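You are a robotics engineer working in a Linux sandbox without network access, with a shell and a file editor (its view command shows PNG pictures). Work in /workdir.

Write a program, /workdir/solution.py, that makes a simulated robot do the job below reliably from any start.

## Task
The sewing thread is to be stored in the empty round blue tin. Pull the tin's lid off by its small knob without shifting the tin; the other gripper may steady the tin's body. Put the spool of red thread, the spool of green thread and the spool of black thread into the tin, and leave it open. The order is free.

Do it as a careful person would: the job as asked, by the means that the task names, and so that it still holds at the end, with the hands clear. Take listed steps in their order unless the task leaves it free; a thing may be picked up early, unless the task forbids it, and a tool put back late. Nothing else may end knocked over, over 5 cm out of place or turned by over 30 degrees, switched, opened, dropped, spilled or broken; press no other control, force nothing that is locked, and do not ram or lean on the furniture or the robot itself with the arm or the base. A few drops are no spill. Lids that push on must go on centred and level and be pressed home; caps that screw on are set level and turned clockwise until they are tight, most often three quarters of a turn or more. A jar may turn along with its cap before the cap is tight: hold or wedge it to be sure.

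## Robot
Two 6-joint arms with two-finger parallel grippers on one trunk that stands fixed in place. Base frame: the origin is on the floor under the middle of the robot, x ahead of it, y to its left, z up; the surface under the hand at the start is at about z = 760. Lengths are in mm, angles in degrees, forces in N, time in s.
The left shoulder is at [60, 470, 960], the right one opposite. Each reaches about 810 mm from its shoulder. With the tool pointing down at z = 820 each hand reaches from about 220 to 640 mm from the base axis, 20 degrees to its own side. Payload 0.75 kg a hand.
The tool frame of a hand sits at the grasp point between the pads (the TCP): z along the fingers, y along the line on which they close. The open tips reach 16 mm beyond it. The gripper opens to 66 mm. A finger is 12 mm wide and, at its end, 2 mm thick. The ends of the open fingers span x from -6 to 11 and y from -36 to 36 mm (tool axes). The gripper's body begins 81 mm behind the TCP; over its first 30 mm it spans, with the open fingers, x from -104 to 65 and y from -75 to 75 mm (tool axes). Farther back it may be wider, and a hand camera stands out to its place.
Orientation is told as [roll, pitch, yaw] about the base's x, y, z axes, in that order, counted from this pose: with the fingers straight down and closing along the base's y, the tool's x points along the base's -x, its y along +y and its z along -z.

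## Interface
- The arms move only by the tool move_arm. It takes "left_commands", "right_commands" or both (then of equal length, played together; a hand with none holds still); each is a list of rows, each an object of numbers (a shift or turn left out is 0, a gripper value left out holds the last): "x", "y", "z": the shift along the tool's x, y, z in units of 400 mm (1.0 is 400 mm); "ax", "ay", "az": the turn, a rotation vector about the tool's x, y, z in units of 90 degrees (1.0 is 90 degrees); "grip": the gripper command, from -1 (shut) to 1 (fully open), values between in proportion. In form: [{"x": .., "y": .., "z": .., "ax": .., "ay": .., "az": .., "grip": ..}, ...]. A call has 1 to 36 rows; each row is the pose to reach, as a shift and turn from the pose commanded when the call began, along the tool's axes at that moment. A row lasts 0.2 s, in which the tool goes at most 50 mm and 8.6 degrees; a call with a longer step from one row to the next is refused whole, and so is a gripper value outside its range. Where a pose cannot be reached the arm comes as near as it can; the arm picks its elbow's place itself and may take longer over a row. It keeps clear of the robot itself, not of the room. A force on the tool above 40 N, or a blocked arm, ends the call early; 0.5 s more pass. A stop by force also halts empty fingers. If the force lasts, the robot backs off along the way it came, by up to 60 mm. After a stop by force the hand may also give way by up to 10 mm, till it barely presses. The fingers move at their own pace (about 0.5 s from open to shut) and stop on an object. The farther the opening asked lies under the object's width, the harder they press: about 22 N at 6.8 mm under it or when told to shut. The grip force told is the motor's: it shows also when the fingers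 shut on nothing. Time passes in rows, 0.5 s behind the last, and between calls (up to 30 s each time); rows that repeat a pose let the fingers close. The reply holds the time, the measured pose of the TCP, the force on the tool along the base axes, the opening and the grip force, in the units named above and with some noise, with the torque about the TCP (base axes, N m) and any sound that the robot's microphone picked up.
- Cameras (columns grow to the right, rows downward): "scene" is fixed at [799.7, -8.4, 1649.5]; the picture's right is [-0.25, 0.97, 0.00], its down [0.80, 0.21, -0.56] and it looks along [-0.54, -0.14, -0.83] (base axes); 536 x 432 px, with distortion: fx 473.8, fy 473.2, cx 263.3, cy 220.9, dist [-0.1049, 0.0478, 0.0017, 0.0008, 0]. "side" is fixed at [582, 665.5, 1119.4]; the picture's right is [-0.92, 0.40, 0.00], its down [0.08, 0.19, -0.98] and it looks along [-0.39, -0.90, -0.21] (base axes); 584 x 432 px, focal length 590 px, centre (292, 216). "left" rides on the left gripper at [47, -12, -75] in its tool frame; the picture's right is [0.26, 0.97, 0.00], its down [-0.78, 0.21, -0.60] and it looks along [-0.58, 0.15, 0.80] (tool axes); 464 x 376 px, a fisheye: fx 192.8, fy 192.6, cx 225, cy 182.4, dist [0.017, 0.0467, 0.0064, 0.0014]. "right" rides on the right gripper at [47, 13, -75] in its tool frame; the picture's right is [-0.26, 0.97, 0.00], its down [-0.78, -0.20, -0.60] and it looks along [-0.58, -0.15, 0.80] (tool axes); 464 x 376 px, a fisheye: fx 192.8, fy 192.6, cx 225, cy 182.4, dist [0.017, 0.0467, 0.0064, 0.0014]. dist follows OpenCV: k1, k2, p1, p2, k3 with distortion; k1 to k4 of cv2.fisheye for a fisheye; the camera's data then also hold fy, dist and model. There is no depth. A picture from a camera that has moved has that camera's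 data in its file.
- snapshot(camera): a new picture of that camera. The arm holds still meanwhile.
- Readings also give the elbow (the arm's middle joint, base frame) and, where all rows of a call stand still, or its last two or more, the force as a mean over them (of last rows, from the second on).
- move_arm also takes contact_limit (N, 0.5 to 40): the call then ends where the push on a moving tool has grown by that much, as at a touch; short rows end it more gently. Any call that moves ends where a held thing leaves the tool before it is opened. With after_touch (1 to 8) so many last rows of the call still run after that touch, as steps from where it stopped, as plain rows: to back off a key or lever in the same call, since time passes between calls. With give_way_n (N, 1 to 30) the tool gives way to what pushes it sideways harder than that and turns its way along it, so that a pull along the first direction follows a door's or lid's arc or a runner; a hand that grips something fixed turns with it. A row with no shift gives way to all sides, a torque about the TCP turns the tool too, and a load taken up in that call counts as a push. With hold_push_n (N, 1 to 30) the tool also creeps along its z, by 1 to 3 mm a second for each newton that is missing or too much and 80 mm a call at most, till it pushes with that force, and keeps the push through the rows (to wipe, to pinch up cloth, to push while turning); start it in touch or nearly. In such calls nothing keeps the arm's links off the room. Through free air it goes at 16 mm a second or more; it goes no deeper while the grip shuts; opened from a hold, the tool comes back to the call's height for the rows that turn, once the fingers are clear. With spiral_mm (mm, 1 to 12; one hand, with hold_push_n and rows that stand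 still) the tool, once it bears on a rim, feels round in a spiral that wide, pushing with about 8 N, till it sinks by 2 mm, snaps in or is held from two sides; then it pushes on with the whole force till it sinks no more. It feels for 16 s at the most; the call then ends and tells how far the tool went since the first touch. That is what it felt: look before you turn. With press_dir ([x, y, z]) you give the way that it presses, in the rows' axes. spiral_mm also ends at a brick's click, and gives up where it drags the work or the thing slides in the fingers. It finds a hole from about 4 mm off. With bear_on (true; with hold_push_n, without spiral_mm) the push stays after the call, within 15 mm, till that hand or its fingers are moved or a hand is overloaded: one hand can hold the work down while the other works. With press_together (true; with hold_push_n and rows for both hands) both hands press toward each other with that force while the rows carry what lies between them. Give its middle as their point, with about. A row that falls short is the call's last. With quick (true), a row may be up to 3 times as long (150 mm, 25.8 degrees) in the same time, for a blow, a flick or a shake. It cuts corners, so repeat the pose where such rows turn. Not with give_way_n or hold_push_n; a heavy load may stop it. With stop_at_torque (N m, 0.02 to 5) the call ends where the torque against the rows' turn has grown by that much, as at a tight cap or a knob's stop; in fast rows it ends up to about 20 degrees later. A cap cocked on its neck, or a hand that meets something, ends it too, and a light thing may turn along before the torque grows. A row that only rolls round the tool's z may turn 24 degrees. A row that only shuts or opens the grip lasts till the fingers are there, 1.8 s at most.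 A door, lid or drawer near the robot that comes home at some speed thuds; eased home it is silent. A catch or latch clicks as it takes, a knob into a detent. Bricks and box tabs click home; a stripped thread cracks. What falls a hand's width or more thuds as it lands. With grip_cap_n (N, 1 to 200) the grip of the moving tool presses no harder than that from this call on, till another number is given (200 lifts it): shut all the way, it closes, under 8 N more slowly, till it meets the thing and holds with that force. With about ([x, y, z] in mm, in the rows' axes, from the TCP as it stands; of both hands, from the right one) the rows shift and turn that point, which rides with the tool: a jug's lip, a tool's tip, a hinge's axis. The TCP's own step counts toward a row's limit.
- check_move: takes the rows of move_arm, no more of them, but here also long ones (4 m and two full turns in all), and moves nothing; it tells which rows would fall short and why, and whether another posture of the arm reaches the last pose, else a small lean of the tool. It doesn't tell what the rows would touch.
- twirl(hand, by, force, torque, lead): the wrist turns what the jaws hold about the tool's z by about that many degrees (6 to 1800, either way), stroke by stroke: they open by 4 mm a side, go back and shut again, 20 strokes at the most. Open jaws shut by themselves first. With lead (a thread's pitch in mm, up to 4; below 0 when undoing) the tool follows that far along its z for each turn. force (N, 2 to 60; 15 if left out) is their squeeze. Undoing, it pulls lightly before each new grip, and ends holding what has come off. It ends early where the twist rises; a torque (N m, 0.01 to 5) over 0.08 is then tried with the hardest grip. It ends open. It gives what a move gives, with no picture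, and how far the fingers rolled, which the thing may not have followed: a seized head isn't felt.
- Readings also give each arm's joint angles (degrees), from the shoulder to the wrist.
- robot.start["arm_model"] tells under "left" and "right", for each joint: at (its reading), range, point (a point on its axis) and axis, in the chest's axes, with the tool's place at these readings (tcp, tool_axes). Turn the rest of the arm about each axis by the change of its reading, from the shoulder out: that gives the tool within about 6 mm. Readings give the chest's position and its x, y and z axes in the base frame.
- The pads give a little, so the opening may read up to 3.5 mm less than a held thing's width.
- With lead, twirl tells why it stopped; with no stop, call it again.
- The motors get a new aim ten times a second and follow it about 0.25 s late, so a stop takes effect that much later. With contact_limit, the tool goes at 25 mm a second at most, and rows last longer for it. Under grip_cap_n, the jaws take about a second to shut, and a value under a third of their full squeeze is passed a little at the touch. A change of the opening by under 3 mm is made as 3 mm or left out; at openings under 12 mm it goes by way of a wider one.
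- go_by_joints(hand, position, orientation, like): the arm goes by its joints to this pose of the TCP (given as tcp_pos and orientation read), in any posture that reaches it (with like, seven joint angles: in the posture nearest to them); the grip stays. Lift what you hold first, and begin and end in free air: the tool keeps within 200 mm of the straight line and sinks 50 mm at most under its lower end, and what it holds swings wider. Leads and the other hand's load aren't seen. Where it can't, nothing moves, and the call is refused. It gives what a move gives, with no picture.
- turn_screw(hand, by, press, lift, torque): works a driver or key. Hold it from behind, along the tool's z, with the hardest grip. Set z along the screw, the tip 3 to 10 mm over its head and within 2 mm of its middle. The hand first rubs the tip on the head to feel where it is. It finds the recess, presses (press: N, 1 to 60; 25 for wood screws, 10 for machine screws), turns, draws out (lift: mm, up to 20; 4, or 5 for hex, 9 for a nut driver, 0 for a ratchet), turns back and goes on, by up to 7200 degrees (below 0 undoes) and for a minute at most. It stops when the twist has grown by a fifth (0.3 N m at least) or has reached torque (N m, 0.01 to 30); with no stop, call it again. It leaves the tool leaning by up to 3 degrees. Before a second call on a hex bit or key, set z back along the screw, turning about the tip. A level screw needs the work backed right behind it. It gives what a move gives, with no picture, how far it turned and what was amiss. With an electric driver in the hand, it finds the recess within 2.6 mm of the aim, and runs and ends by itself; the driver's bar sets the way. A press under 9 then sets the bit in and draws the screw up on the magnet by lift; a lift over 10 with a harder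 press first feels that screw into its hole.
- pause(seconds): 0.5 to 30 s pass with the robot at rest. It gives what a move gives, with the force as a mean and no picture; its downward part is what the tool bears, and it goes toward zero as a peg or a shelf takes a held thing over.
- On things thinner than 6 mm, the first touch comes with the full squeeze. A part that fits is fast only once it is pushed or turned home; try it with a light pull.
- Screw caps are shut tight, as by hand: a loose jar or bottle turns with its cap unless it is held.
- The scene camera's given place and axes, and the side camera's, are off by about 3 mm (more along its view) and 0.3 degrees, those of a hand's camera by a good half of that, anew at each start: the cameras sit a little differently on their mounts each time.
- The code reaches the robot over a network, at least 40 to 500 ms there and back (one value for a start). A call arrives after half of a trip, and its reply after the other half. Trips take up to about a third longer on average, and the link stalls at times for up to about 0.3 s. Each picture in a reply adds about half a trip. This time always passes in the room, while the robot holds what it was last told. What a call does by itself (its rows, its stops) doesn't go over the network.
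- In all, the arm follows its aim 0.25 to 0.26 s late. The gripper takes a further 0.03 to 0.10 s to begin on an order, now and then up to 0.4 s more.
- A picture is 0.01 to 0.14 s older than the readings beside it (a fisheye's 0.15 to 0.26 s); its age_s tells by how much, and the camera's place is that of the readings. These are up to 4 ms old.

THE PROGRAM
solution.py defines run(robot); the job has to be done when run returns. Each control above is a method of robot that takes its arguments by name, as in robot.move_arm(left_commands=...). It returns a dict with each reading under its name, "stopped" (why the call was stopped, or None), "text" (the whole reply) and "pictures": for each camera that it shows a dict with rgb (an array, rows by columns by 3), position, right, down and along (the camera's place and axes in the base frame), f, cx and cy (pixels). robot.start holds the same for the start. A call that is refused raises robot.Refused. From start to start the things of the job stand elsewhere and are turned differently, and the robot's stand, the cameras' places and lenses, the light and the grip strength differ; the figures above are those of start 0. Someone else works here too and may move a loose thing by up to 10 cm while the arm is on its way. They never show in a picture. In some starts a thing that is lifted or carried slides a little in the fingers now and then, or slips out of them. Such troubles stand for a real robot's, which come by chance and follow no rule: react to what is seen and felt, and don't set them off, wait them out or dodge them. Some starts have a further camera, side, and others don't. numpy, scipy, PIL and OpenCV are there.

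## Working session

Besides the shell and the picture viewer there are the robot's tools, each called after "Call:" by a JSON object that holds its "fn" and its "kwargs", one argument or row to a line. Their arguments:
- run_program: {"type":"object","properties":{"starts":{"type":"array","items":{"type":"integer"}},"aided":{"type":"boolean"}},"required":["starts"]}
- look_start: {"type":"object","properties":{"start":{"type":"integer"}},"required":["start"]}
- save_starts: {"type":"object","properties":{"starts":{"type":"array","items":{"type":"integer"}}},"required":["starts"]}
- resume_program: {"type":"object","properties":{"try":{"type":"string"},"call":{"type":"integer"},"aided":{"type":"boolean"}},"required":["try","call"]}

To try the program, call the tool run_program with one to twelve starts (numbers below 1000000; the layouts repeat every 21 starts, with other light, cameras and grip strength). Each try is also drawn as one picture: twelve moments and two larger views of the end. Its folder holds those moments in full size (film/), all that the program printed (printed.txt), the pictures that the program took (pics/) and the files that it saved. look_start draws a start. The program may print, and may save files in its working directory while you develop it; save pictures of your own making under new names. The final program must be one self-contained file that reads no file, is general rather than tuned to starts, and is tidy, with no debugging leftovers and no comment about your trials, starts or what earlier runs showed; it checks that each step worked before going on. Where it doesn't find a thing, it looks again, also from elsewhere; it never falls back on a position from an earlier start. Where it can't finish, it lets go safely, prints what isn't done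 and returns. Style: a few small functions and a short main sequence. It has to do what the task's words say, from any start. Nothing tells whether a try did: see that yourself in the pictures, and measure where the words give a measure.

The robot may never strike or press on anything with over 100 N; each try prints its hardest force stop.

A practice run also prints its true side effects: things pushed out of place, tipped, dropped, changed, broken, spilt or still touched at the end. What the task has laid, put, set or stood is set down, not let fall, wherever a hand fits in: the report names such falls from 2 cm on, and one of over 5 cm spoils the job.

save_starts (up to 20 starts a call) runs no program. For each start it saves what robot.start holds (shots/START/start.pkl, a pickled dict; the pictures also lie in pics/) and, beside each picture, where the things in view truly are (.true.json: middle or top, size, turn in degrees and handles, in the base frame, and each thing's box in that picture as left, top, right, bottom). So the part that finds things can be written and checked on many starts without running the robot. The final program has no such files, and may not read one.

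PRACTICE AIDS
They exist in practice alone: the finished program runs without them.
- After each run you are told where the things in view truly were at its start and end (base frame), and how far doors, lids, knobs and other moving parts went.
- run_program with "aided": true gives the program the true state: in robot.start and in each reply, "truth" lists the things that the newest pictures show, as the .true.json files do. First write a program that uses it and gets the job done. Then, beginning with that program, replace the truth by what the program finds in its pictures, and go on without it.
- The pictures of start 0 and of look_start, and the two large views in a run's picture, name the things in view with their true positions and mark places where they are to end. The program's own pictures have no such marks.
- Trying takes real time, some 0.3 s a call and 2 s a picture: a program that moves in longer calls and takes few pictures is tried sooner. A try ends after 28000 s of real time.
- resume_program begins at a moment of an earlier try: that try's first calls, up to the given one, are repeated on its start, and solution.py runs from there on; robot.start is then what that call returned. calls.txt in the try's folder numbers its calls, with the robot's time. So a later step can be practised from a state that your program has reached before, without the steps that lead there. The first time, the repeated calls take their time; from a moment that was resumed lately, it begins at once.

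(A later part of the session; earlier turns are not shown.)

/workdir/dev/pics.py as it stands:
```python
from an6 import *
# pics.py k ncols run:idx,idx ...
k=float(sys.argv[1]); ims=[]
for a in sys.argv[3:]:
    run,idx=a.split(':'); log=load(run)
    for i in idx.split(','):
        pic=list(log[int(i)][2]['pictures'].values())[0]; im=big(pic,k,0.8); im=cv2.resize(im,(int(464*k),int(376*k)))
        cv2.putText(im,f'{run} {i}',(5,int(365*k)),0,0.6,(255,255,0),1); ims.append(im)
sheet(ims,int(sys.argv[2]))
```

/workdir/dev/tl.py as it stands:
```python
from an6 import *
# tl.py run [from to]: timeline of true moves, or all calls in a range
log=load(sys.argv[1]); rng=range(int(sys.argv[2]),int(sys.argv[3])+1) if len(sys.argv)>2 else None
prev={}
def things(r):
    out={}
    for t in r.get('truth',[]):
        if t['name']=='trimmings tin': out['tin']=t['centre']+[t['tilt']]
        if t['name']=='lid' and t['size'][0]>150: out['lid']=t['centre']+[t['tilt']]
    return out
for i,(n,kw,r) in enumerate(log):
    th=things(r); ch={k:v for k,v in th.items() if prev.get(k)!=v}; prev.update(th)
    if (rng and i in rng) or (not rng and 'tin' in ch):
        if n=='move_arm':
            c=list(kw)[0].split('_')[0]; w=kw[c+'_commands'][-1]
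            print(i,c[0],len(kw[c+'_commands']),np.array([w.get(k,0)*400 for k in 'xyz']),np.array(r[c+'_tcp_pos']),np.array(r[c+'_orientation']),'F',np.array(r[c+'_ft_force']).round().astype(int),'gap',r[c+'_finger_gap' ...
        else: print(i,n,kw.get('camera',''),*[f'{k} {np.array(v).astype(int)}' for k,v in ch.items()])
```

```bash
cd /workdir/dev; grep "seek green\|PRINT\|stray\| tin \|plan" ../runs/014_start33/notes.txt | cut -c1-110 | head -50; echo; grep "foot\| tin " ../runs/014_start42/notes.txt | head -8; python3 tl.py 014_start42 | cut -c1-170 | head -12; echo; grep -B14 -A6 "stopped" ../runs/014_start69/notes.txt | cut -c1-120 | head -70
```

```text
   3 tin [ 444.1 -103.3  845.     0.     0. ] 0.90 0.22
  10 seek green [ 459.2 -294.2  781.4   -0.    -0. ] 0.70
  34 PRINT INJECTED lid [  -6. -135.   48.] 0.00
  35 PRINT Trouble: the right hand lost its load
  39 tin [ 447.1 -105.3  845.     0.     0. ] 0.15 0.17
  40 stray [ 436.5 -251.6  799.1   -0.    -0.5] 0.19
 110 tin [ 446.6 -104.1  845.     0.     0. ] 0.00 0.20
 110 plan green right 16.66
 113 PRINT Trouble: the green spool is not where it was
 116 tin [ 446.4 -104.1  845.     0.     0. ] 0.00 0.20
 117 seek green [ 467.1 -213.1  781.1    0.     0. ] 0.35
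 119 seek green [ 444.1 -103.3  781.5    0.     0. ] 0.00
 122 seek green [ 454.  -213.9  772.2   -1.5   -0. ] 0.02
 125 seek green [ 444.1 -103.3  781.5    0.     0. ] 0.00
 128 seek green [ 463.7 -210.   778.9    0.    -0.1] 0.25
 131 seek green [ 444.1 -103.3  781.5    0.     0. ] 0.00
 134 seek green [ 460.1 -196.4  780.8   -0.    -0. ] 0.62
 134 plan red right 16.08
 184 tin [ 446.6 -104.5  845.     0.     0. ] 0.00 0.19
 185 seek green [ 444.1 -103.3  781.5    0.     0. ] -0.00
 187 seek green [ 444.1 -103.3  781.5    0.     0. ] -0.00
 190 seek green [ 444.1 -103.3  781.5    0.     0. ] 0.00
 193 seek green [ 444.1 -103.3  781.5    0.     0. ] 0.00
 196 seek green [ 464.6 -191.2  764.     0.7   -1.3] 0.03
 199 seek green [ 444.1 -103.3  781.5    0.     0. ] 0.00
 202 seek green [ 458.9 -190.8  781.5   -0.     0. ] 0.62
 202 plan black right 16.14
 205 PRINT Trouble: the black spool is not where it was
 208 tin [ 446.7 -104.1  845.     0.     0. ] 0.00 0.20
 209 seek green [ 444.1 -103.3  781.5    0.     0. ] -0.00
 211 seek green [ 444.1 -103.3  781.5    0.     0. ] 0.00
 214 seek green [ 444.1 -103.3  781.5    0.     0. ] -0.00
 217 seek green [ 444.1 -103.3  781.5    0.     0. ] 0.00
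 220 seek green [ 473.6 -191.2  768.8    0.6   -1.5] 0.01
 223 seek green [ 444.1 -103.3  781.5    0.     0. ] 0.00
 226 seek green [ 458.  -190.1  780.9   -0.     0. ] 0.63
 228 plan black right 16.70
 249 PRINT INJECTED spool [  0.  -0. 120.] 0.00
 250 PRINT Trouble: the right hand lost its load
 254 tin [ 446.7 -104.   845.     0.     0. ] 0.00 0.21
 255 seek green [ 444.1 -103.3  781.5    0.     0. ] -0.00
 257 seek green [ 444.1 -103.3  781.5    0.     0. ] -0.00
 260 seek green [ 444.1 -103.3  781.5    0.     0. ] -0.00
 263 seek green [ 444.1 -103.3  781.5    0.     0. ] 0.00
 266 seek green [ 459.8 -191.3  764.1    1.    -0.8] 0.01
 269 seek green [ 444.1 -103.3  781.5    0.     0. ] 0.00
 272 seek green [ 457.8 -190.2  781.4   -0.     0. ] 0.63
 274 plan black right 16.25
 326 tin [ 446.6 -104.4  845.     0.     0. ] 0.00 0.20
 327 seek green [ 444.1 -103.3  781.5    0.     0. ] -0.00

   3 tin [452.1 -98.1 845.    0.    0. ] 0.19 0.04
   5 tin [ 434.7 -111.9  845.     0.     0. ] 0.29 0.17
  44 foot 1.00 0.23
  44 PRINT Trouble: the tin came up with its lid
  63 tin [449.7 -92.8 845.    0.    0. ] 0.61 0.07
  65 tin [ 423.9 -105.3  845.     0.     0. ] 0.91 0.08
  68 tin [ 442.3 -112.9  845.     0.     0. ] 0.82 0.16
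 107 foot 0.99 0.09
0 start  tin [ 450 -100  802    0] lid [ 450 -100  848    0]
38 r 3 [-1.8 -0.9 -6.6] [ 453.6 -104.1  879.2] [ 0.1  2.8 43.7] F [ 8  7 -8] gap 19.8  tin [ 449 -100  802    0] lid [ 449 -100  858    0]
54 r 3 [-0.1  0.   2.5] [ 454.2 -104.6  869.1] [-0.2  3.  43.7] F [ 9  9 12] gap 19.8  tin [ 450 -100  802    0] lid [ 450 -100  848    0]
56 r 3 [-0.1  0.   2.5] [ 455.1 -103.5  869.2] [-0.2  2.5 43.7] F [ 8  7 16] gap 19.8  tin [451 -99 802   0] lid [451 -99 848   0]
95 r 3 [-0.2 -0.   2.5] [ 455.1 -102.5  865.1] [ 0.2  3.4 42.9] F [11 10 12] gap 65.7  tin [451 -98 802   0] lid [451 -98 848   0]
96 r 3 [ -3.1   0.1 -27.1] [ 455.5 -102.2  866.5] [ 0.3  3.4 43.2] F [-2 -2 -7] gap 65.7  tin [452 -98 802   0] lid [452 -98 848   0]
97 r 2 [0 0 0] [ 455.4 -101.6  867.7] [ 0.4  3.3 43.2] F [-3 -4 -1] gap 20.1  tin [451 -97 802   0] lid [451 -97 848   0]
113 r 3 [-0.1  0.   2.5] [ 455.2 -102.5  875.6] [ 0.   3.3 43.4] F [-1 -1  5] gap 20.1  tin [451 -98 802   0]
118 r 3 [-0.1  0.   2.5] [ 456.2 -101.5  867.7] [ 0.   3.  43.6] F [ 7  7 12] gap 20.1  tin [452 -97 802   0] lid [452 -97 848   0]
120 r 3 [-0.1  0.   2.5] [ 457.  -100.8  867.7] [ 0.2  2.6 43.6] F [10 10 17] gap 20.1  tin [453 -96 802   0] lid [453 -96 848   0]
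121 r 3 [ -3.1  -0.1 -30.5] [ 456.6 -101.4  867.7] [ 0.1  2.8 43.6] F [ 2  3 -6] gap 20.1  tin [453 -97 802   0] lid [452 -97 848   0]
164 r 3 [ 0.2 -0.9 -4. ] [ 456.7 -102.5  875.1] [-0.4  2.9 43.9] F [ 2  3 -9] gap 19.8  tin [452 -98 802   0] lid [452 -98 853   0]

 259 seek black [ 494.5 -169.2  773.4   -0.9   -1.2] 0.22
 262 seek black [445.9 -80.  766.5  -0.9  -1. ] 0.38
 264 seek black [431.  151.  772.7  -1.5   0.2] 0.42
 266 seek black [ 429.2 -119.5  782.1   -0.1    0. ] 0.80
 269 seek black [ 427.5 -117.8  781.4   -0.    -0. ] 0.95
 272 seek black [ 429.4 -107.9  779.7   -0.     0. ] 0.95
 275 seek black [ 430.5 -447.2  775.2   -1.6   -0.3] 0.47
 278 seek black [545.6 202.1 774.9  -1.6  -0.3] 0.36
 281 seek black [ 544.4 -416.9  775.     1.5   -0.3] 0.38
 284 seek black [668.6  27.  773.6   0.2  -1.6] 0.30
 287 seek black [ 615.8 -481.7  775.    -1.6   -0.2] 0.37
 289 spot [ 392.3 -727.6  760. ] -22.21
 292 spot [444.3 292.4 760. ] 27.25
 295 lid [  17.5 -568.5  -84.1] [ 2.6 10.8] 0.06
 296 PRINT stopped: stopped in row 3 (left hand): the force on the tool passed its limit at 40 N (the readings are from 
 297 PRINT stopped: stopped in row 3 (left hand): the force on the tool passed its limit at 40 N (the readings are from 
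 297 PRINT Trouble: the left arm is blocked
 299 PRINT stopped: stopped in row 2 (left hand): the force on the tool passed its limit at 40 N (the readings are from 
 301 tin [ 455.7 -109.6  845.     0.     0. ] 0.00 0.04
 303 tin [ 463.9 -110.8  845.     0.     0. ] 0.00 0.20
 305 stray [468.4 -97.1 772.8  -0.2  -0. ] 0.01
 307 stray [440.1 -94.  833.7  -0.1   0.2] 0.02
 310 stray [ 420.2 -602.9  746.2    0.1    0.1] 0.11
 310 plan green right 14.39
```

```bash
cd /workdir/dev; sed -n '/INJECTED spool/,/stopped/p' ../runs/014_start69/notes.txt | grep -v "seek black" | cut -c1-120 | head -50; python3 tl.py 014_start69 293 300 | cut -c1-200; python3 pics.py 1.1 4 014_start33:117,128,134,202 014_start69:295,301,303,310
```

```text
 164 PRINT INJECTED spool [ -0.   0. 100.] 0.00
 165 PRINT Trouble: the right hand lost its load
 170 tin [449.8 -97.9 845.    0.    0. ] 0.04 0.06
 172 tin [ 466.7 -110.1  845.     0.     0. ] 0.00 0.20
 174 seek green [ 458.9 -270.   773.5   -0.8   -1.5] 0.32
 176 seek green [ 479.7 -282.1  774.4    1.4   -0.7] 0.74
 176 plan black right 16.26
 177 grasp 15.96 0.00
 180 spool black [ 14.9 -11.   -0.7  -0.    0. ] 0.67
 180 grasp 15.73 0.00
 184 spool black [ 0.8  1.8 -0.2  0.  -0. ] 0.63
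 190 spool black [-2.9  0.9  3.1  0.   0. ] 0.40
 190 miss [ 0.8  1.5 28.8]
 194 spool black [-0.3 -1.2 -0.1 -0.  -0. ] 0.51
 194 miss [ 0.5 -1.3 -1.2]
 200 held [ 0.4  1.8 -0.5 -0.3 -0.2] [-1.1 -1.8] 0.55
 200 place [-38.5  -5.5 -59.6] 16.11
 202 align right [-5.5 -0.9  2.1] [0.8 0.4] 0.26 shift [ 9.1 -3.   1.2]
 202 held [0.  0.9 0.3 0.4 0.4] [-2.5 -1.6] 0.61
 207 align right [ 1.3 -7.2  0.4] [-0.2 -0. ] 0.22 shift [13.5 -2.7 -1.3]
 207 held [-0.  -0.9  0.3  0.1  0.1] [-0.8 -0.9] 0.67
 218 sunk [ 0.3 -0.3  0.3] 4.30
 228 tin [451.  -99.6 845.    0.    0. ] 0.02 0.05
 230 tin [ 464.9 -110.3  845.     0.     0. ] 0.13 0.22
 232 stray [ 389.1 -142.5  796.7    0.8    0.8] 0.02
 234 stray [ 417.9 -107.8  820.5   -0.7   -0. ] 0.03
 237 stray [ 420.  -605.4  745.5    0.1    0.1] 0.11
 289 spot [ 392.3 -727.6  760. ] -22.21
 292 spot [444.3 292.4 760. ] 27.25
 295 lid [  17.5 -568.5  -84.1] [ 2.6 10.8] 0.06
 296 PRINT stopped: stopped in row 3 (left hand): the force on the tool passed its limit at 40 N (the readings are from 
293 l 20 [ 142.4 -501.3  126.6] [ 296.8 -211.9  925.4] [ -9.  -44.6 -49. ] F [-10  34  -2] gap 66.0 
294 l 3 [53.9  6.  59.2] [ 297.3 -220.2  851.9] [-10.  -45.5 -48.6] F [ 2 -7  6] gap 66.0 
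295 snapshot left
296 l 3 [-74.  -11.  -83.3] [ 295.7 -215.2  878.2] [ -9.3 -44.8 -48.8] F [-2  7  4] gap 66.0 stopped in row 3 (left hand): the force on the tool passed its limit at 40 N (the readings are from after t
297 l 3 [-59.8  -7.1 -62.9] [ 296.5 -212.9  901.7] [ -9.6 -45.3 -48.8] F [0 2 5] gap 66.0 stopped in row 3 (left hand): the force on the tool passed its limit at 40 N (the readings are from after the 
298 l 3 [-45.1  -7.2 -46. ] [ 294.5 -210.   925.9] [ -9.3 -45.2 -49.5] F [ 2 -7 -6] gap 66.0 
299 l 25 [ 251.9  422.6 -482.5] [ 295.9 -205.7  940. ] [-10.2 -45.8 -48. ] F [-9 33 -4] gap 66.0 stopped in row 2 (left hand): the force on the tool passed its limit at 40 N (the readings are from aft
300 l 25 [ 246.3  428.1 -475.7] [ 369.4  464.8 1027.5] [-2.5 -2.4 -0.6] F [-14  -1  -8] gap 66.0 
```

View /workdir/dev/t.png

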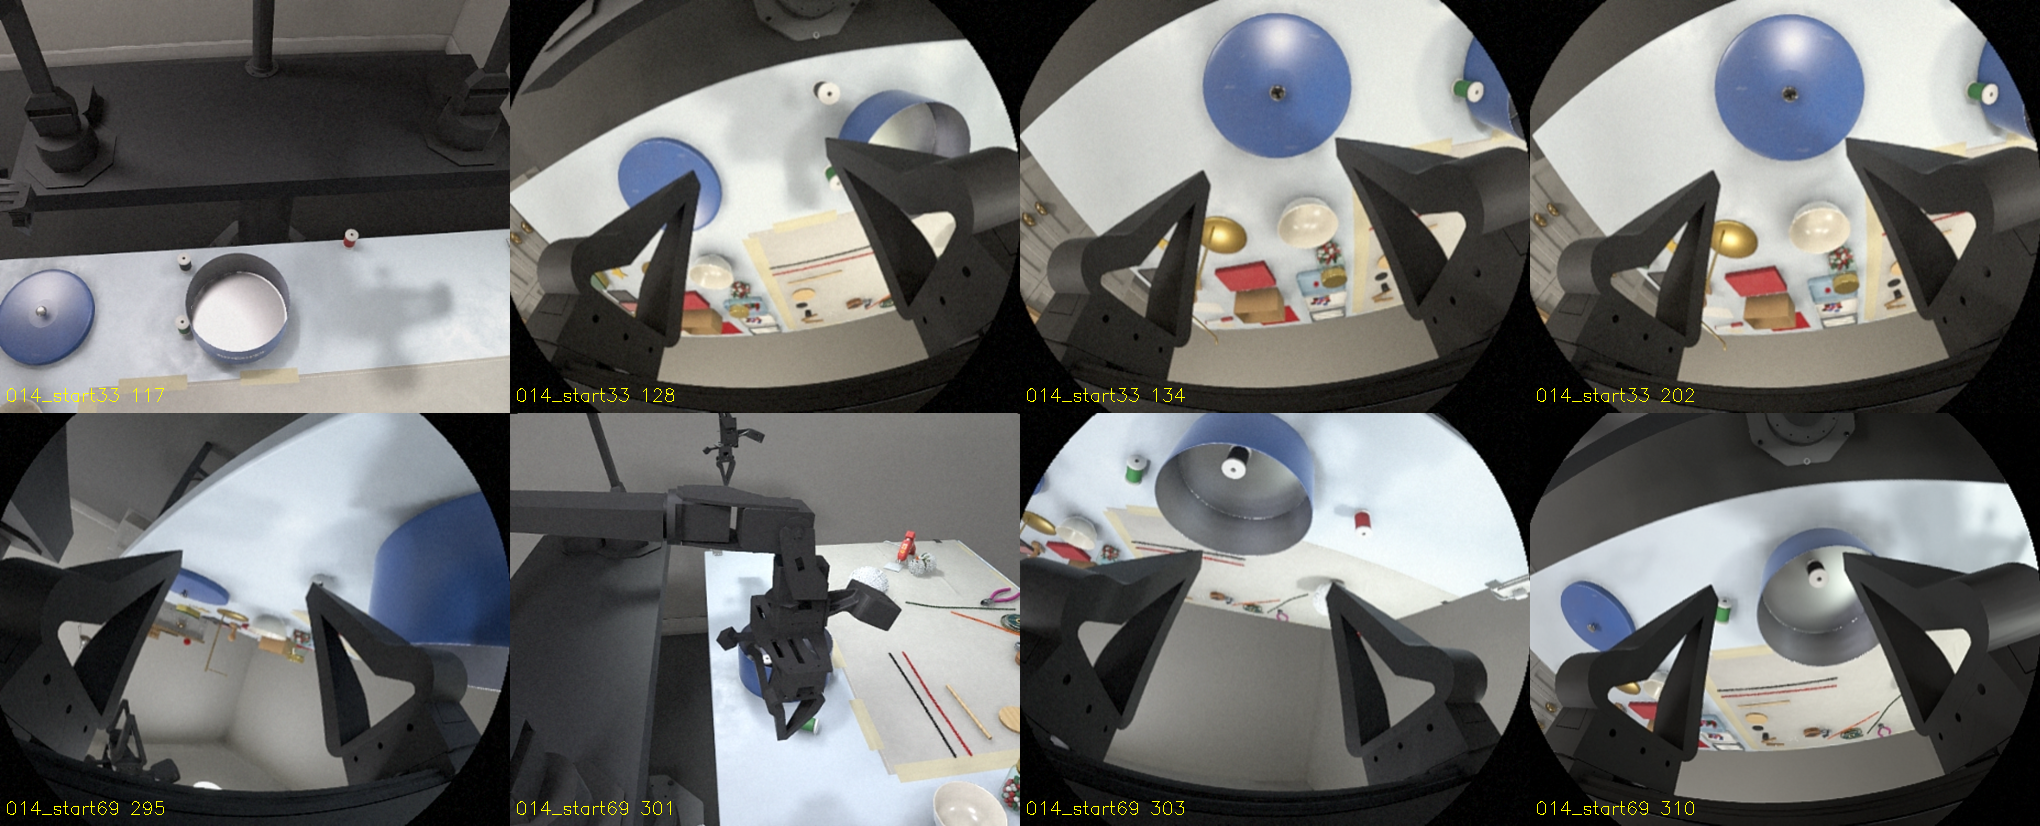

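```bash
cd /workdir; cat src/a_head.py src/b_see.py
```

```text
"""Open the blue tin by its knob, lay the lid aside and stand the three thread spools in the tin."""
import itertools
from collections import namedtuple
from operator import itemgetter

import cv2
import numpy as np
from scipy import ndimage, optimize
from scipy.spatial.transform import Rotation

# Lengths are in mm. A pose of a round thing is (x, y, z, lean x, lean y): a point on its axis,
# and the way that axis leans from the vertical, in radians.
TABLE = 760.0
TIN_RADIUS, TIN_HEIGHT, TIN_FLOOR = 98.0, 85.0, 3.5
LID_RADIUS, LID_SKIRT, LID_SEAT = 101.0, 12.0, TABLE + 71.0
KNOB_RADIUS, KNOB_HEIGHT = 10.0, 29.5
FLANGE_RADIUS, THREAD_RADIUS = 14.0, 12.2
SPOOL_HALF, FLANGE_FOOT, THREAD_HALF = 21.5, 17.5, 14.5
COLOURS = ("red", "green", "black")

UP = np.array([0.0, 0.0, 1.0])
AHEAD = np.array([450.0, 0.0, TABLE + TIN_HEIGHT])  # the middle of the arms' reach, where the search for the tin begins
TOOL_DOWN = np.diag([-1.0, 1.0, -1.0])
OPEN, TIP, CRUISE = 66.0, 16.0, TABLE + 165.0
SLACK = np.array([0.15, 0.85, 0, 0.5, 0.15, 0.15, 0.15])  # degrees that a joint's command turns back before the joint does
SLACK_PER_MM = np.array([0, 0.0025, 0, 0, 0, 0, 0])  # the shoulder's friction grows with the reach
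ROOM = 18.0  # clearance round a hand that counts as plenty
NUDGE = np.array([40, 40, 40, 0.4, 0.4])

Transfer = namedtuple("Transfer", "room arm axes place")
first = itemgetter(0)


class Trouble(Exception):
    """A step did not work out."""


def unit(v):
    return v / (np.linalg.norm(v, axis=-1, keepdims=True) + 1e-9)


def apart(a, b):
    """Level distance between points."""
    return np.linalg.norm(np.asarray(a)[..., :2] - np.asarray(b)[..., :2], axis=-1)


def axis_of(pose):
    angle = np.linalg.norm(pose[..., 3:], axis=-1, keepdims=True)
    return np.concatenate([unit(pose[..., 3:]) * np.sin(angle), np.cos(angle)], axis=-1)


def pose_of(point, axis=UP):
    return np.r_[point, unit(axis[:2]) * np.arccos(np.clip(axis[2], -1, 1))]


def along(pose, distance):
    """The pose shifted along its own axis."""
    return np.concatenate([pose[..., :3] + distance * axis_of(pose), pose[..., 3:]], axis=-1)


def tilt_of(pose):
    """The turn that takes the vertical to the pose's axis."""
    return Rotation.from_rotvec([-pose[4], pose[3], 0]).as_matrix()


# ---------------------------------------------------------------- seeing

class View:
    """A picture with its camera model."""

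    def __init__(self, picture):
        self.position = np.array(picture["position"], float)
        self.axes = np.array([picture["right"], picture["down"], picture["along"]], float)
        self.focal = np.array([picture["f"], picture.get("fy", picture["f"])])
        self.centre = np.array([picture["cx"], picture["cy"]])
        self.dist = np.array(picture.get("dist", np.zeros(5)), float)
        self.fisheye = picture.get("model") == "fisheye"
        rgb = cv2.GaussianBlur(picture["rgb"].astype(np.float32), (0, 0), 0.6)
        light = rgb.min(axis=2)
        white = np.median(rgb[light >= np.percentile(light, 88)], axis=0)
        self.rgb = rgb / white
        self.light = self.rgb.min(axis=2)
        self.blue = np.log((self.rgb[..., 2] + 0.08) / (self.rgb[..., 0] + 0.08))

    def pixel(self, points):
        q = (points - self.position) @ self.axes.T
        if self.fisheye:
            r = np.hypot(q[..., 0], q[..., 1]) + 1e-9
            angle = np.arctan2(r, q[..., 2])
            bent = angle * np.polyval(np.r_[self.dist[3::-1], 1], angle ** 2)
            return q[..., :2] * (bent / r)[..., None] * self.focal + self.centre
        k1, k2, p1, p2, k3 = self.dist
        x, y = np.moveaxis(q[..., :2] / np.maximum(q[..., 2:], 1), -1, 0)
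        r2 = x * x + y * y
        gain = np.polyval([k3, k2, k1, 1], np.minimum(r2, 1))
        return np.stack([x * gain + 2 * p1 * x * y + p2 * (r2 + 2 * x * x),
                         y * gain + 2 * p2 * x * y + p1 * (r2 + 2 * y * y)], -1) * self.focal + self.centre

    def sample(self, image, points):
        """The image's values where these points show; zero outside the picture."""
        uv = self.pixel(points).astype(np.float32)
        return np.concatenate([cv2.remap(image, uv[i:i + 30000], None, cv2.INTER_LINEAR) for i in range(0, len(uv), 30000)])


class Probes:
    """Many guesses at a round thing's pose, with points given round its axis (angle 0 faces the camera)."""

    def __init__(self, view, poses, drop=0.0):
        axis = axis_of(poses)
        self.view, self.origin = view, poses[:, :3] - drop * axis
        sight = view.position - self.origin
        height = (sight * axis).sum(1, keepdims=True)
        across = sight - height * axis
        self.axis, self.front = axis * np.where(height < 0, -1, 1), unit(across)
        self.side = np.cross(self.axis, self.front)
        self.height, self.offset = np.abs(height), np.linalg.norm(across, axis=1, keepdims=True) + 1e-6
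        self.pixel_size = np.linalg.norm(sight, axis=1, keepdims=True) / view.focal[0]

    def read(self, image, radius, angle, height):
        radius, angle, height, _ = np.broadcast_arrays(radius, angle, height, self.height)
        local = np.stack([radius * np.cos(angle), radius * np.sin(angle), height], -1)
        frames = np.stack([self.front, self.side, self.axis], 1)
        return self.view.sample(image, self.origin[:, None] + local @ frames)


def ring(count):
    return np.linspace(-np.pi, np.pi, count, endpoint=False)


def contrast(bright, dark):
    return (bright - dark) / (bright + dark + 0.3)


def search(score, centre, spread, seeds=None, coarse=1.0, rounds=24):
    """Maximise score(guesses, coarseness) within centre +- spread, by differential evolution."""
    random = np.random.default_rng(0)
    guesses = centre + spread * random.uniform(-1, 1, (3000, len(centre))) if seeds is None else seeds
    for coarseness in coarse * np.linspace(1, 0, rounds) ** 3:
        values = score(guesses, coarseness)
        best = guesses[np.argsort(-values)[:24]]
        a, b, c = best[random.integers(len(best), size=(3, 200))]
        bred = a + 0.7 * (b - c) + 0.1 * coarseness * np.minimum(spread, NUDGE[:len(centre)]) * random.normal(size=a.shape)
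        guesses = np.vstack([best, np.clip(bred, centre - spread, centre + spread)])
    return best[0], values.max()


def box(level, vertical=0.0, lean=0.0):
    return np.array([level, level, vertical, lean, lean], float)


def drum_edge(probes, radius, height, coarseness):
    """How well a dark drum's outline stands out against the table."""
    angle, step = ring(72), 1.2 * probes.pixel_size + 14 * coarseness
    level = np.where(probes.offset * np.cos(angle) > radius, 0, height)
    outside, inside = (probes.read(probes.view.light, radius + s, angle, level) for s in (step, -step))
    return np.clip(contrast(outside, inside), 0, 0.45 - 0.25 * coarseness).mean(1)


def blue_share(probes, radius, angle, height):
    return np.clip((probes.read(probes.view.blue, radius, angle, height) - 0.05) / 0.15, 0, 1).mean(1)


def tin_outline(view, poses, coarseness):
    return drum_edge(Probes(view, poses, drop=TIN_HEIGHT), TIN_RADIUS, TIN_HEIGHT, coarseness)


def tin_wall(view, poses, heights):
    """How much of the tin's near wall shows blue at these heights."""
    angles = np.radians([-50, -25, 0, 25, 50] * len(heights))
    return blue_share(Probes(view, poses, drop=TIN_HEIGHT), TIN_RADIUS, angles, np.repeat(heights, 5))


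def fit_tin(view, near, reach):
    """The pose of the tin (middle of its rim) as seen from afar, how well it fits, and how much of it the lid covers."""
    def score(poses, coarseness):
        return tin_outline(view, poses, 0.1 + 0.9 * coarseness) * tin_wall(view, poses, [20, 60])
    pose, fit = search(score, pose_of(near), box(reach))
    return pose, fit, blue_share(Probes(view, pose[None]), np.resize([30, 60, 85], 72), ring(72), 0)[0]


def fit_rim(view, near, spread):
    """The open tin's pose as seen from just above, fitted finely to the edge of its rim, and how well it fits."""
    rough, fit = search(lambda *guess: tin_outline(view, *guess), near, spread)
    spokes = np.c_[np.cos(ring(120)), np.sin(ring(120)), np.zeros(120)]
    points = rough[:3] + spokes[:, None] * (TIN_RADIUS + np.arange(-6, 6, 0.25))[:, None]
    light = view.sample(view.light, points)
    slope = ndimage.gaussian_filter1d(light, 2, axis=1, order=1)
    rays = (points[np.arange(120), slope.argmax(1)] - view.position)[(slope.max(1) > 0.02) & (light.min(1) > 0.08)]

    def misfit(pose):
        middle, axis = pose[:3] - view.position, axis_of(pose)
        radii = np.linalg.norm(rays * (middle @ axis / (rays @ axis))[:, None] - middle, axis=1)
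        return np.r_[np.arctan((radii - TIN_RADIUS + 1) / 0.7), (pose - rough) / [30, 30, 30, 0.025, 0.025]]
    return optimize.least_squares(misfit, rough, x_scale=NUDGE).x, fit


def lid_outline(view, poses, coarseness):
    probes = Probes(view, poses)
    top = blue_share(probes, np.resize([45, 85], 24), ring(24), LID_SKIRT)
    return drum_edge(probes, LID_RADIUS, LID_SKIRT, coarseness) * np.minimum(top / 0.5, 1)


def fit_knob(view, near, reach):
    """The pose of the knob's head, at the height and lean of near, and how well it fits."""
    def score(poses, coarseness):
        probes = Probes(view, poses)
        step = 1.3 * probes.pixel_size + coarseness
        dome = -np.cos(ring(36)) * probes.offset ** 2 / (probes.offset ** 2 + probes.height ** 2)
        inside, outside, around = (probes.read(view.rgb, KNOB_RADIUS + s, ring(36), dome * (2.5 + 0.6 * s))
                                   for s in (-step, step, step + 2.5))
        edge = np.linalg.norm(contrast(outside, inside), axis=2)
        return (np.minimum(edge, 0.25) - np.minimum(np.linalg.norm(contrast(around, outside), axis=2), 0.1)).mean(1)
    return search(score, near, box(reach), rounds=12)


def fit_lid(view, near, spread):
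    """The lid's pose (middle of its lower edge), from its outline and its knob, and how well both fit."""
    rough, _ = search(lambda *guess: lid_outline(view, *guess), near, spread)
    knob, knob_fit = fit_knob(view, along(rough, KNOB_HEIGHT), 22)

    def poses(guesses):
        return along(np.c_[knob[:3] + guesses[:, :1] * unit(knob[:3] - view.position), guesses[:, 1:]], -KNOB_HEIGHT)
    best, fit = search(lambda guesses, coarseness: lid_outline(view, poses(guesses), coarseness),
                       np.r_[0, rough[3:]], np.array([25, 0.2, 0.2]), coarse=0.3)
    return poses(best[None])[0], min(fit, knob_fit)


def thread_map(view, colour):
    """How much each pixel looks like thread of this colour, from 0 to 1."""
    red, green, blue = np.moveaxis(view.rgb / (view.rgb.sum(axis=2, keepdims=True) + 0.3), -1, 0)
    redness, greenness = red - np.maximum(green, blue), green - np.maximum(red, blue)
    tint = {"red": (redness - 0.04) / 0.06, "green": (greenness - 0.015) / 0.025,
            "black": np.minimum.reduce([(0.08 - redness) / 0.04, (0.035 - greenness) / 0.02, (0.11 - blue + red) / 0.04])}
    return np.clip(np.minimum(tint[colour], (0.7 - view.light) / 0.15), 0, 1)


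def thread_top(probes, angle):
    """The height up to which the thread shows under the near flange."""
    overhang = np.sqrt(FLANGE_RADIUS ** 2 - (THREAD_RADIUS * np.sin(angle)) ** 2) - THREAD_RADIUS * np.cos(angle)
    hidden = overhang * np.maximum(probes.height - FLANGE_FOOT, 0) / np.maximum(probes.offset - FLANGE_RADIUS, 1)
    return np.clip(FLANGE_FOOT - hidden, -THREAD_HALF, THREAD_HALF)


def spool_patches(probes, thread, angles, shares):
    """How well a band of thread lies between two white flanges."""
    angle, share = (np.ravel(grid) for grid in np.meshgrid(np.radians(angles), shares))
    height = share * (thread_top(probes, angle) + THREAD_HALF) - THREAD_HALF
    band = probes.read(probes.view.light, THREAD_RADIUS, angle, height).mean(1)
    face = probes.read(probes.view.light, 9, ring(2 * len(angles)), SPOOL_HALF).min(1)
    return probes.read(thread, THREAD_RADIUS, angle, height).mean(1) * np.clip(contrast(face, band) / 0.15, 0, 1)


def spool_edges(probes, coarseness):
    """How well the edges of a spool's thread, hole and near flange stand out."""
    step = 0.9 * probes.pixel_size + 2 * coarseness
    sine = probes.offset / np.hypot(probes.offset, probes.height)
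    cosine = np.sqrt(1 - sine ** 2)

    def edge(radius, angle, height, outward, upward, image=probes.view.light):
        return contrast(*(probes.read(image, np.maximum(radius + s * outward, 0), angle, height + s * upward)
                          for s in (step, -step)))
    arc = np.radians(np.linspace(-54, 54, 9))
    graze = np.arccos(np.minimum(THREAD_RADIUS / probes.offset, 1)) * np.repeat([-1, 1], 4)
    rungs = np.tile([0.1, 0.3, 0.5, 0.7], 2) * (thread_top(probes, graze) + THREAD_HALF) - THREAD_HALF
    foot = edge(THREAD_RADIUS, arc, -THREAD_HALF, cosine, -sine)
    collar = edge(FLANGE_RADIUS, arc, FLANGE_FOOT, -cosine, sine)
    flanks = edge(THREAD_RADIUS, graze, rungs, 1, 0)
    hole = edge(3.4, ring(10), SPOOL_HALF, 1, 0)
    brim = np.linalg.norm(edge(FLANGE_RADIUS, np.radians(np.linspace(90, 270, 11)), SPOOL_HALF, 1, 0, probes.view.rgb), axis=2)
    parts = [np.clip(part, -0.1, cap).mean(1) for part, cap in ((foot, 0.4), (collar, 0.4), (flanks, 0.4), (hole, 0.25), (brim, 0.12))]
    return np.sum(parts, axis=0) / 2 + np.min(parts[:3], axis=0)


def rest_height(poses):
    """How high a spool's middle lies over its lowest point."""
    upright = np.abs(axis_of(poses)[..., 2])
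    return SPOOL_HALF * upright + FLANGE_RADIUS * np.sqrt(1 - upright ** 2)


def fit_spool(view, colour, centre, spread, seeds=None, floor=None):
    """A spool's pose (its middle) and how well it fits; with floor, it stands or lies at about that height."""
    thread = thread_map(view, colour)

    def score(poses, coarseness):
        probes = Probes(view, poses)
        value = spool_edges(probes, coarseness) * spool_patches(probes, thread, [-45, 0, 45], [0.25, 0.5, 0.75])
        if floor is None:
            return value
        lean = np.linalg.norm(poses[:, 3:], axis=1)
        height = np.where(lean < np.pi / 4, SPOOL_HALF, FLANGE_RADIUS)
        return value / (1 + ((poses[:, 2] - floor - height) / 30) ** 2 + np.sin(2 * lean) ** 2)
    return search(score, centre, spread, seeds, rounds=30)


def find_spool(view, colour, near, reach, floor=TABLE):
    """Search the table round near for a spool, standing or lying."""
    steps = np.arange(-reach, reach + 1, 3.0)
    spots = np.stack(np.meshgrid(steps + near[0], steps + near[1], floor + 18), -1).reshape(-1, 3)
    thread = thread_map(view, colour)
    beside_white = cv2.dilate(view.light, np.ones((31, 31))) > 0.45
    likely = view.sample(cv2.dilate(thread, np.ones((25, 25))) * beside_white, spots[:, None])[:, 0] > 0.5
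    spots = spots[likely & (apart(spots, near) < reach)]
    stances = [[3.5, 0, 0]] + [[-4, np.pi / 2 * np.cos(a), np.pi / 2 * np.sin(a)] for a in ring(16)[:8]]
    seeds = [np.r_[near[:2], floor + SPOOL_HALF, 0, 0][None]]
    for stance in stances if len(spots) else []:
        poses = np.pad(spots, ((0, 0), (0, 2))) + np.r_[0, 0, stance]
        seeds.append(poses[np.argsort(-spool_patches(Probes(view, poses), thread, [-40, 40], [0.3, 0.7]))[:800]])
    return fit_spool(view, colour, np.r_[near[:2], floor + 18, 0, 0], box(reach, 14, 1.7), np.vstack(seeds), floor)


def on_floor(view, spool):
    """The pose of a spool seen from afar, slid along the line of sight to rest on the table."""
    sight = spool[:3] - view.position
    return np.r_[spool[:3] + sight * (TABLE + rest_height(spool) - spool[2]) / sight[2], spool[3:]]


def finger_outline(gap):
    """Points along the edges of the fingers' ends (tool frame), and points just beyond them."""
    points, beyond = [], []
    for side in (1, -1):
        edges = (([5.2, 2.3, TIP], [3.9, 7.6, -18], [1, 0, 0.2]),
                 ([-5.2, 0.25, TIP], [10.4, 0, 0], [0, -1, 0]),
                 ([-5.2, 0.25, TIP], [-7.5, 2.2, -24], [-0.5, -1, 0]))
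        for start, run, outward in edges:
            edge = (np.add(start, [0, gap / 2, 0]) + np.outer(np.linspace(0.12, 0.88, 8), run)) * [1, side, 1]
            points.append(edge)
            beyond.append(edge + np.multiply(outward, [1, side, 1]))
    return np.array(points), np.array(beyond)


def fit_mount(view, gap):
    """Where a hand's camera sits as against the fingers, from a view given in the tool's frame."""
    points, beyond = finger_outline(gap)
    uv = view.pixel(points)
    lengthwise = unit(uv[:, -1:] - uv[:, :1])
    outward = view.pixel(beyond) - uv
    outward = unit(outward - lengthwise * (outward * lengthwise).sum(-1, keepdims=True)).reshape(-1, 2)
    bright = view.rgb.max(axis=2)

    def edges(shifts, coarseness):
        uv, step = view.pixel(points.reshape(-1, 3) - shifts[:, None]), (1.2 + 2 * coarseness) * outward
        outside, inside = (cv2.remap(bright, (uv + s).astype(np.float32), None, cv2.INTER_LINEAR) for s in (step, -step))
        return (outside - inside).reshape(len(shifts), len(points), -1).mean(2)
    shift, _ = search(lambda *guess: edges(*guess).mean(1), np.array([-3.0, 0, 0]), np.array([7.0, 6, 8]), rounds=16)
    return view.position + shift, edges(shift[None], 0).min()


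def table_map(view):
    """Where the picture shows bare, pale table; soft shadows don't count."""
    shade = cv2.GaussianBlur(np.log(view.rgb + 0.1), (0, 0), 1.0)
    rough = cv2.morphologyEx(shade, cv2.MORPH_GRADIENT, np.ones((3, 3))).max(axis=2)
    return ((view.light > 0.35) & (np.abs(view.blue) < 0.2) & (rough < 0.1)).astype(np.float32)
```

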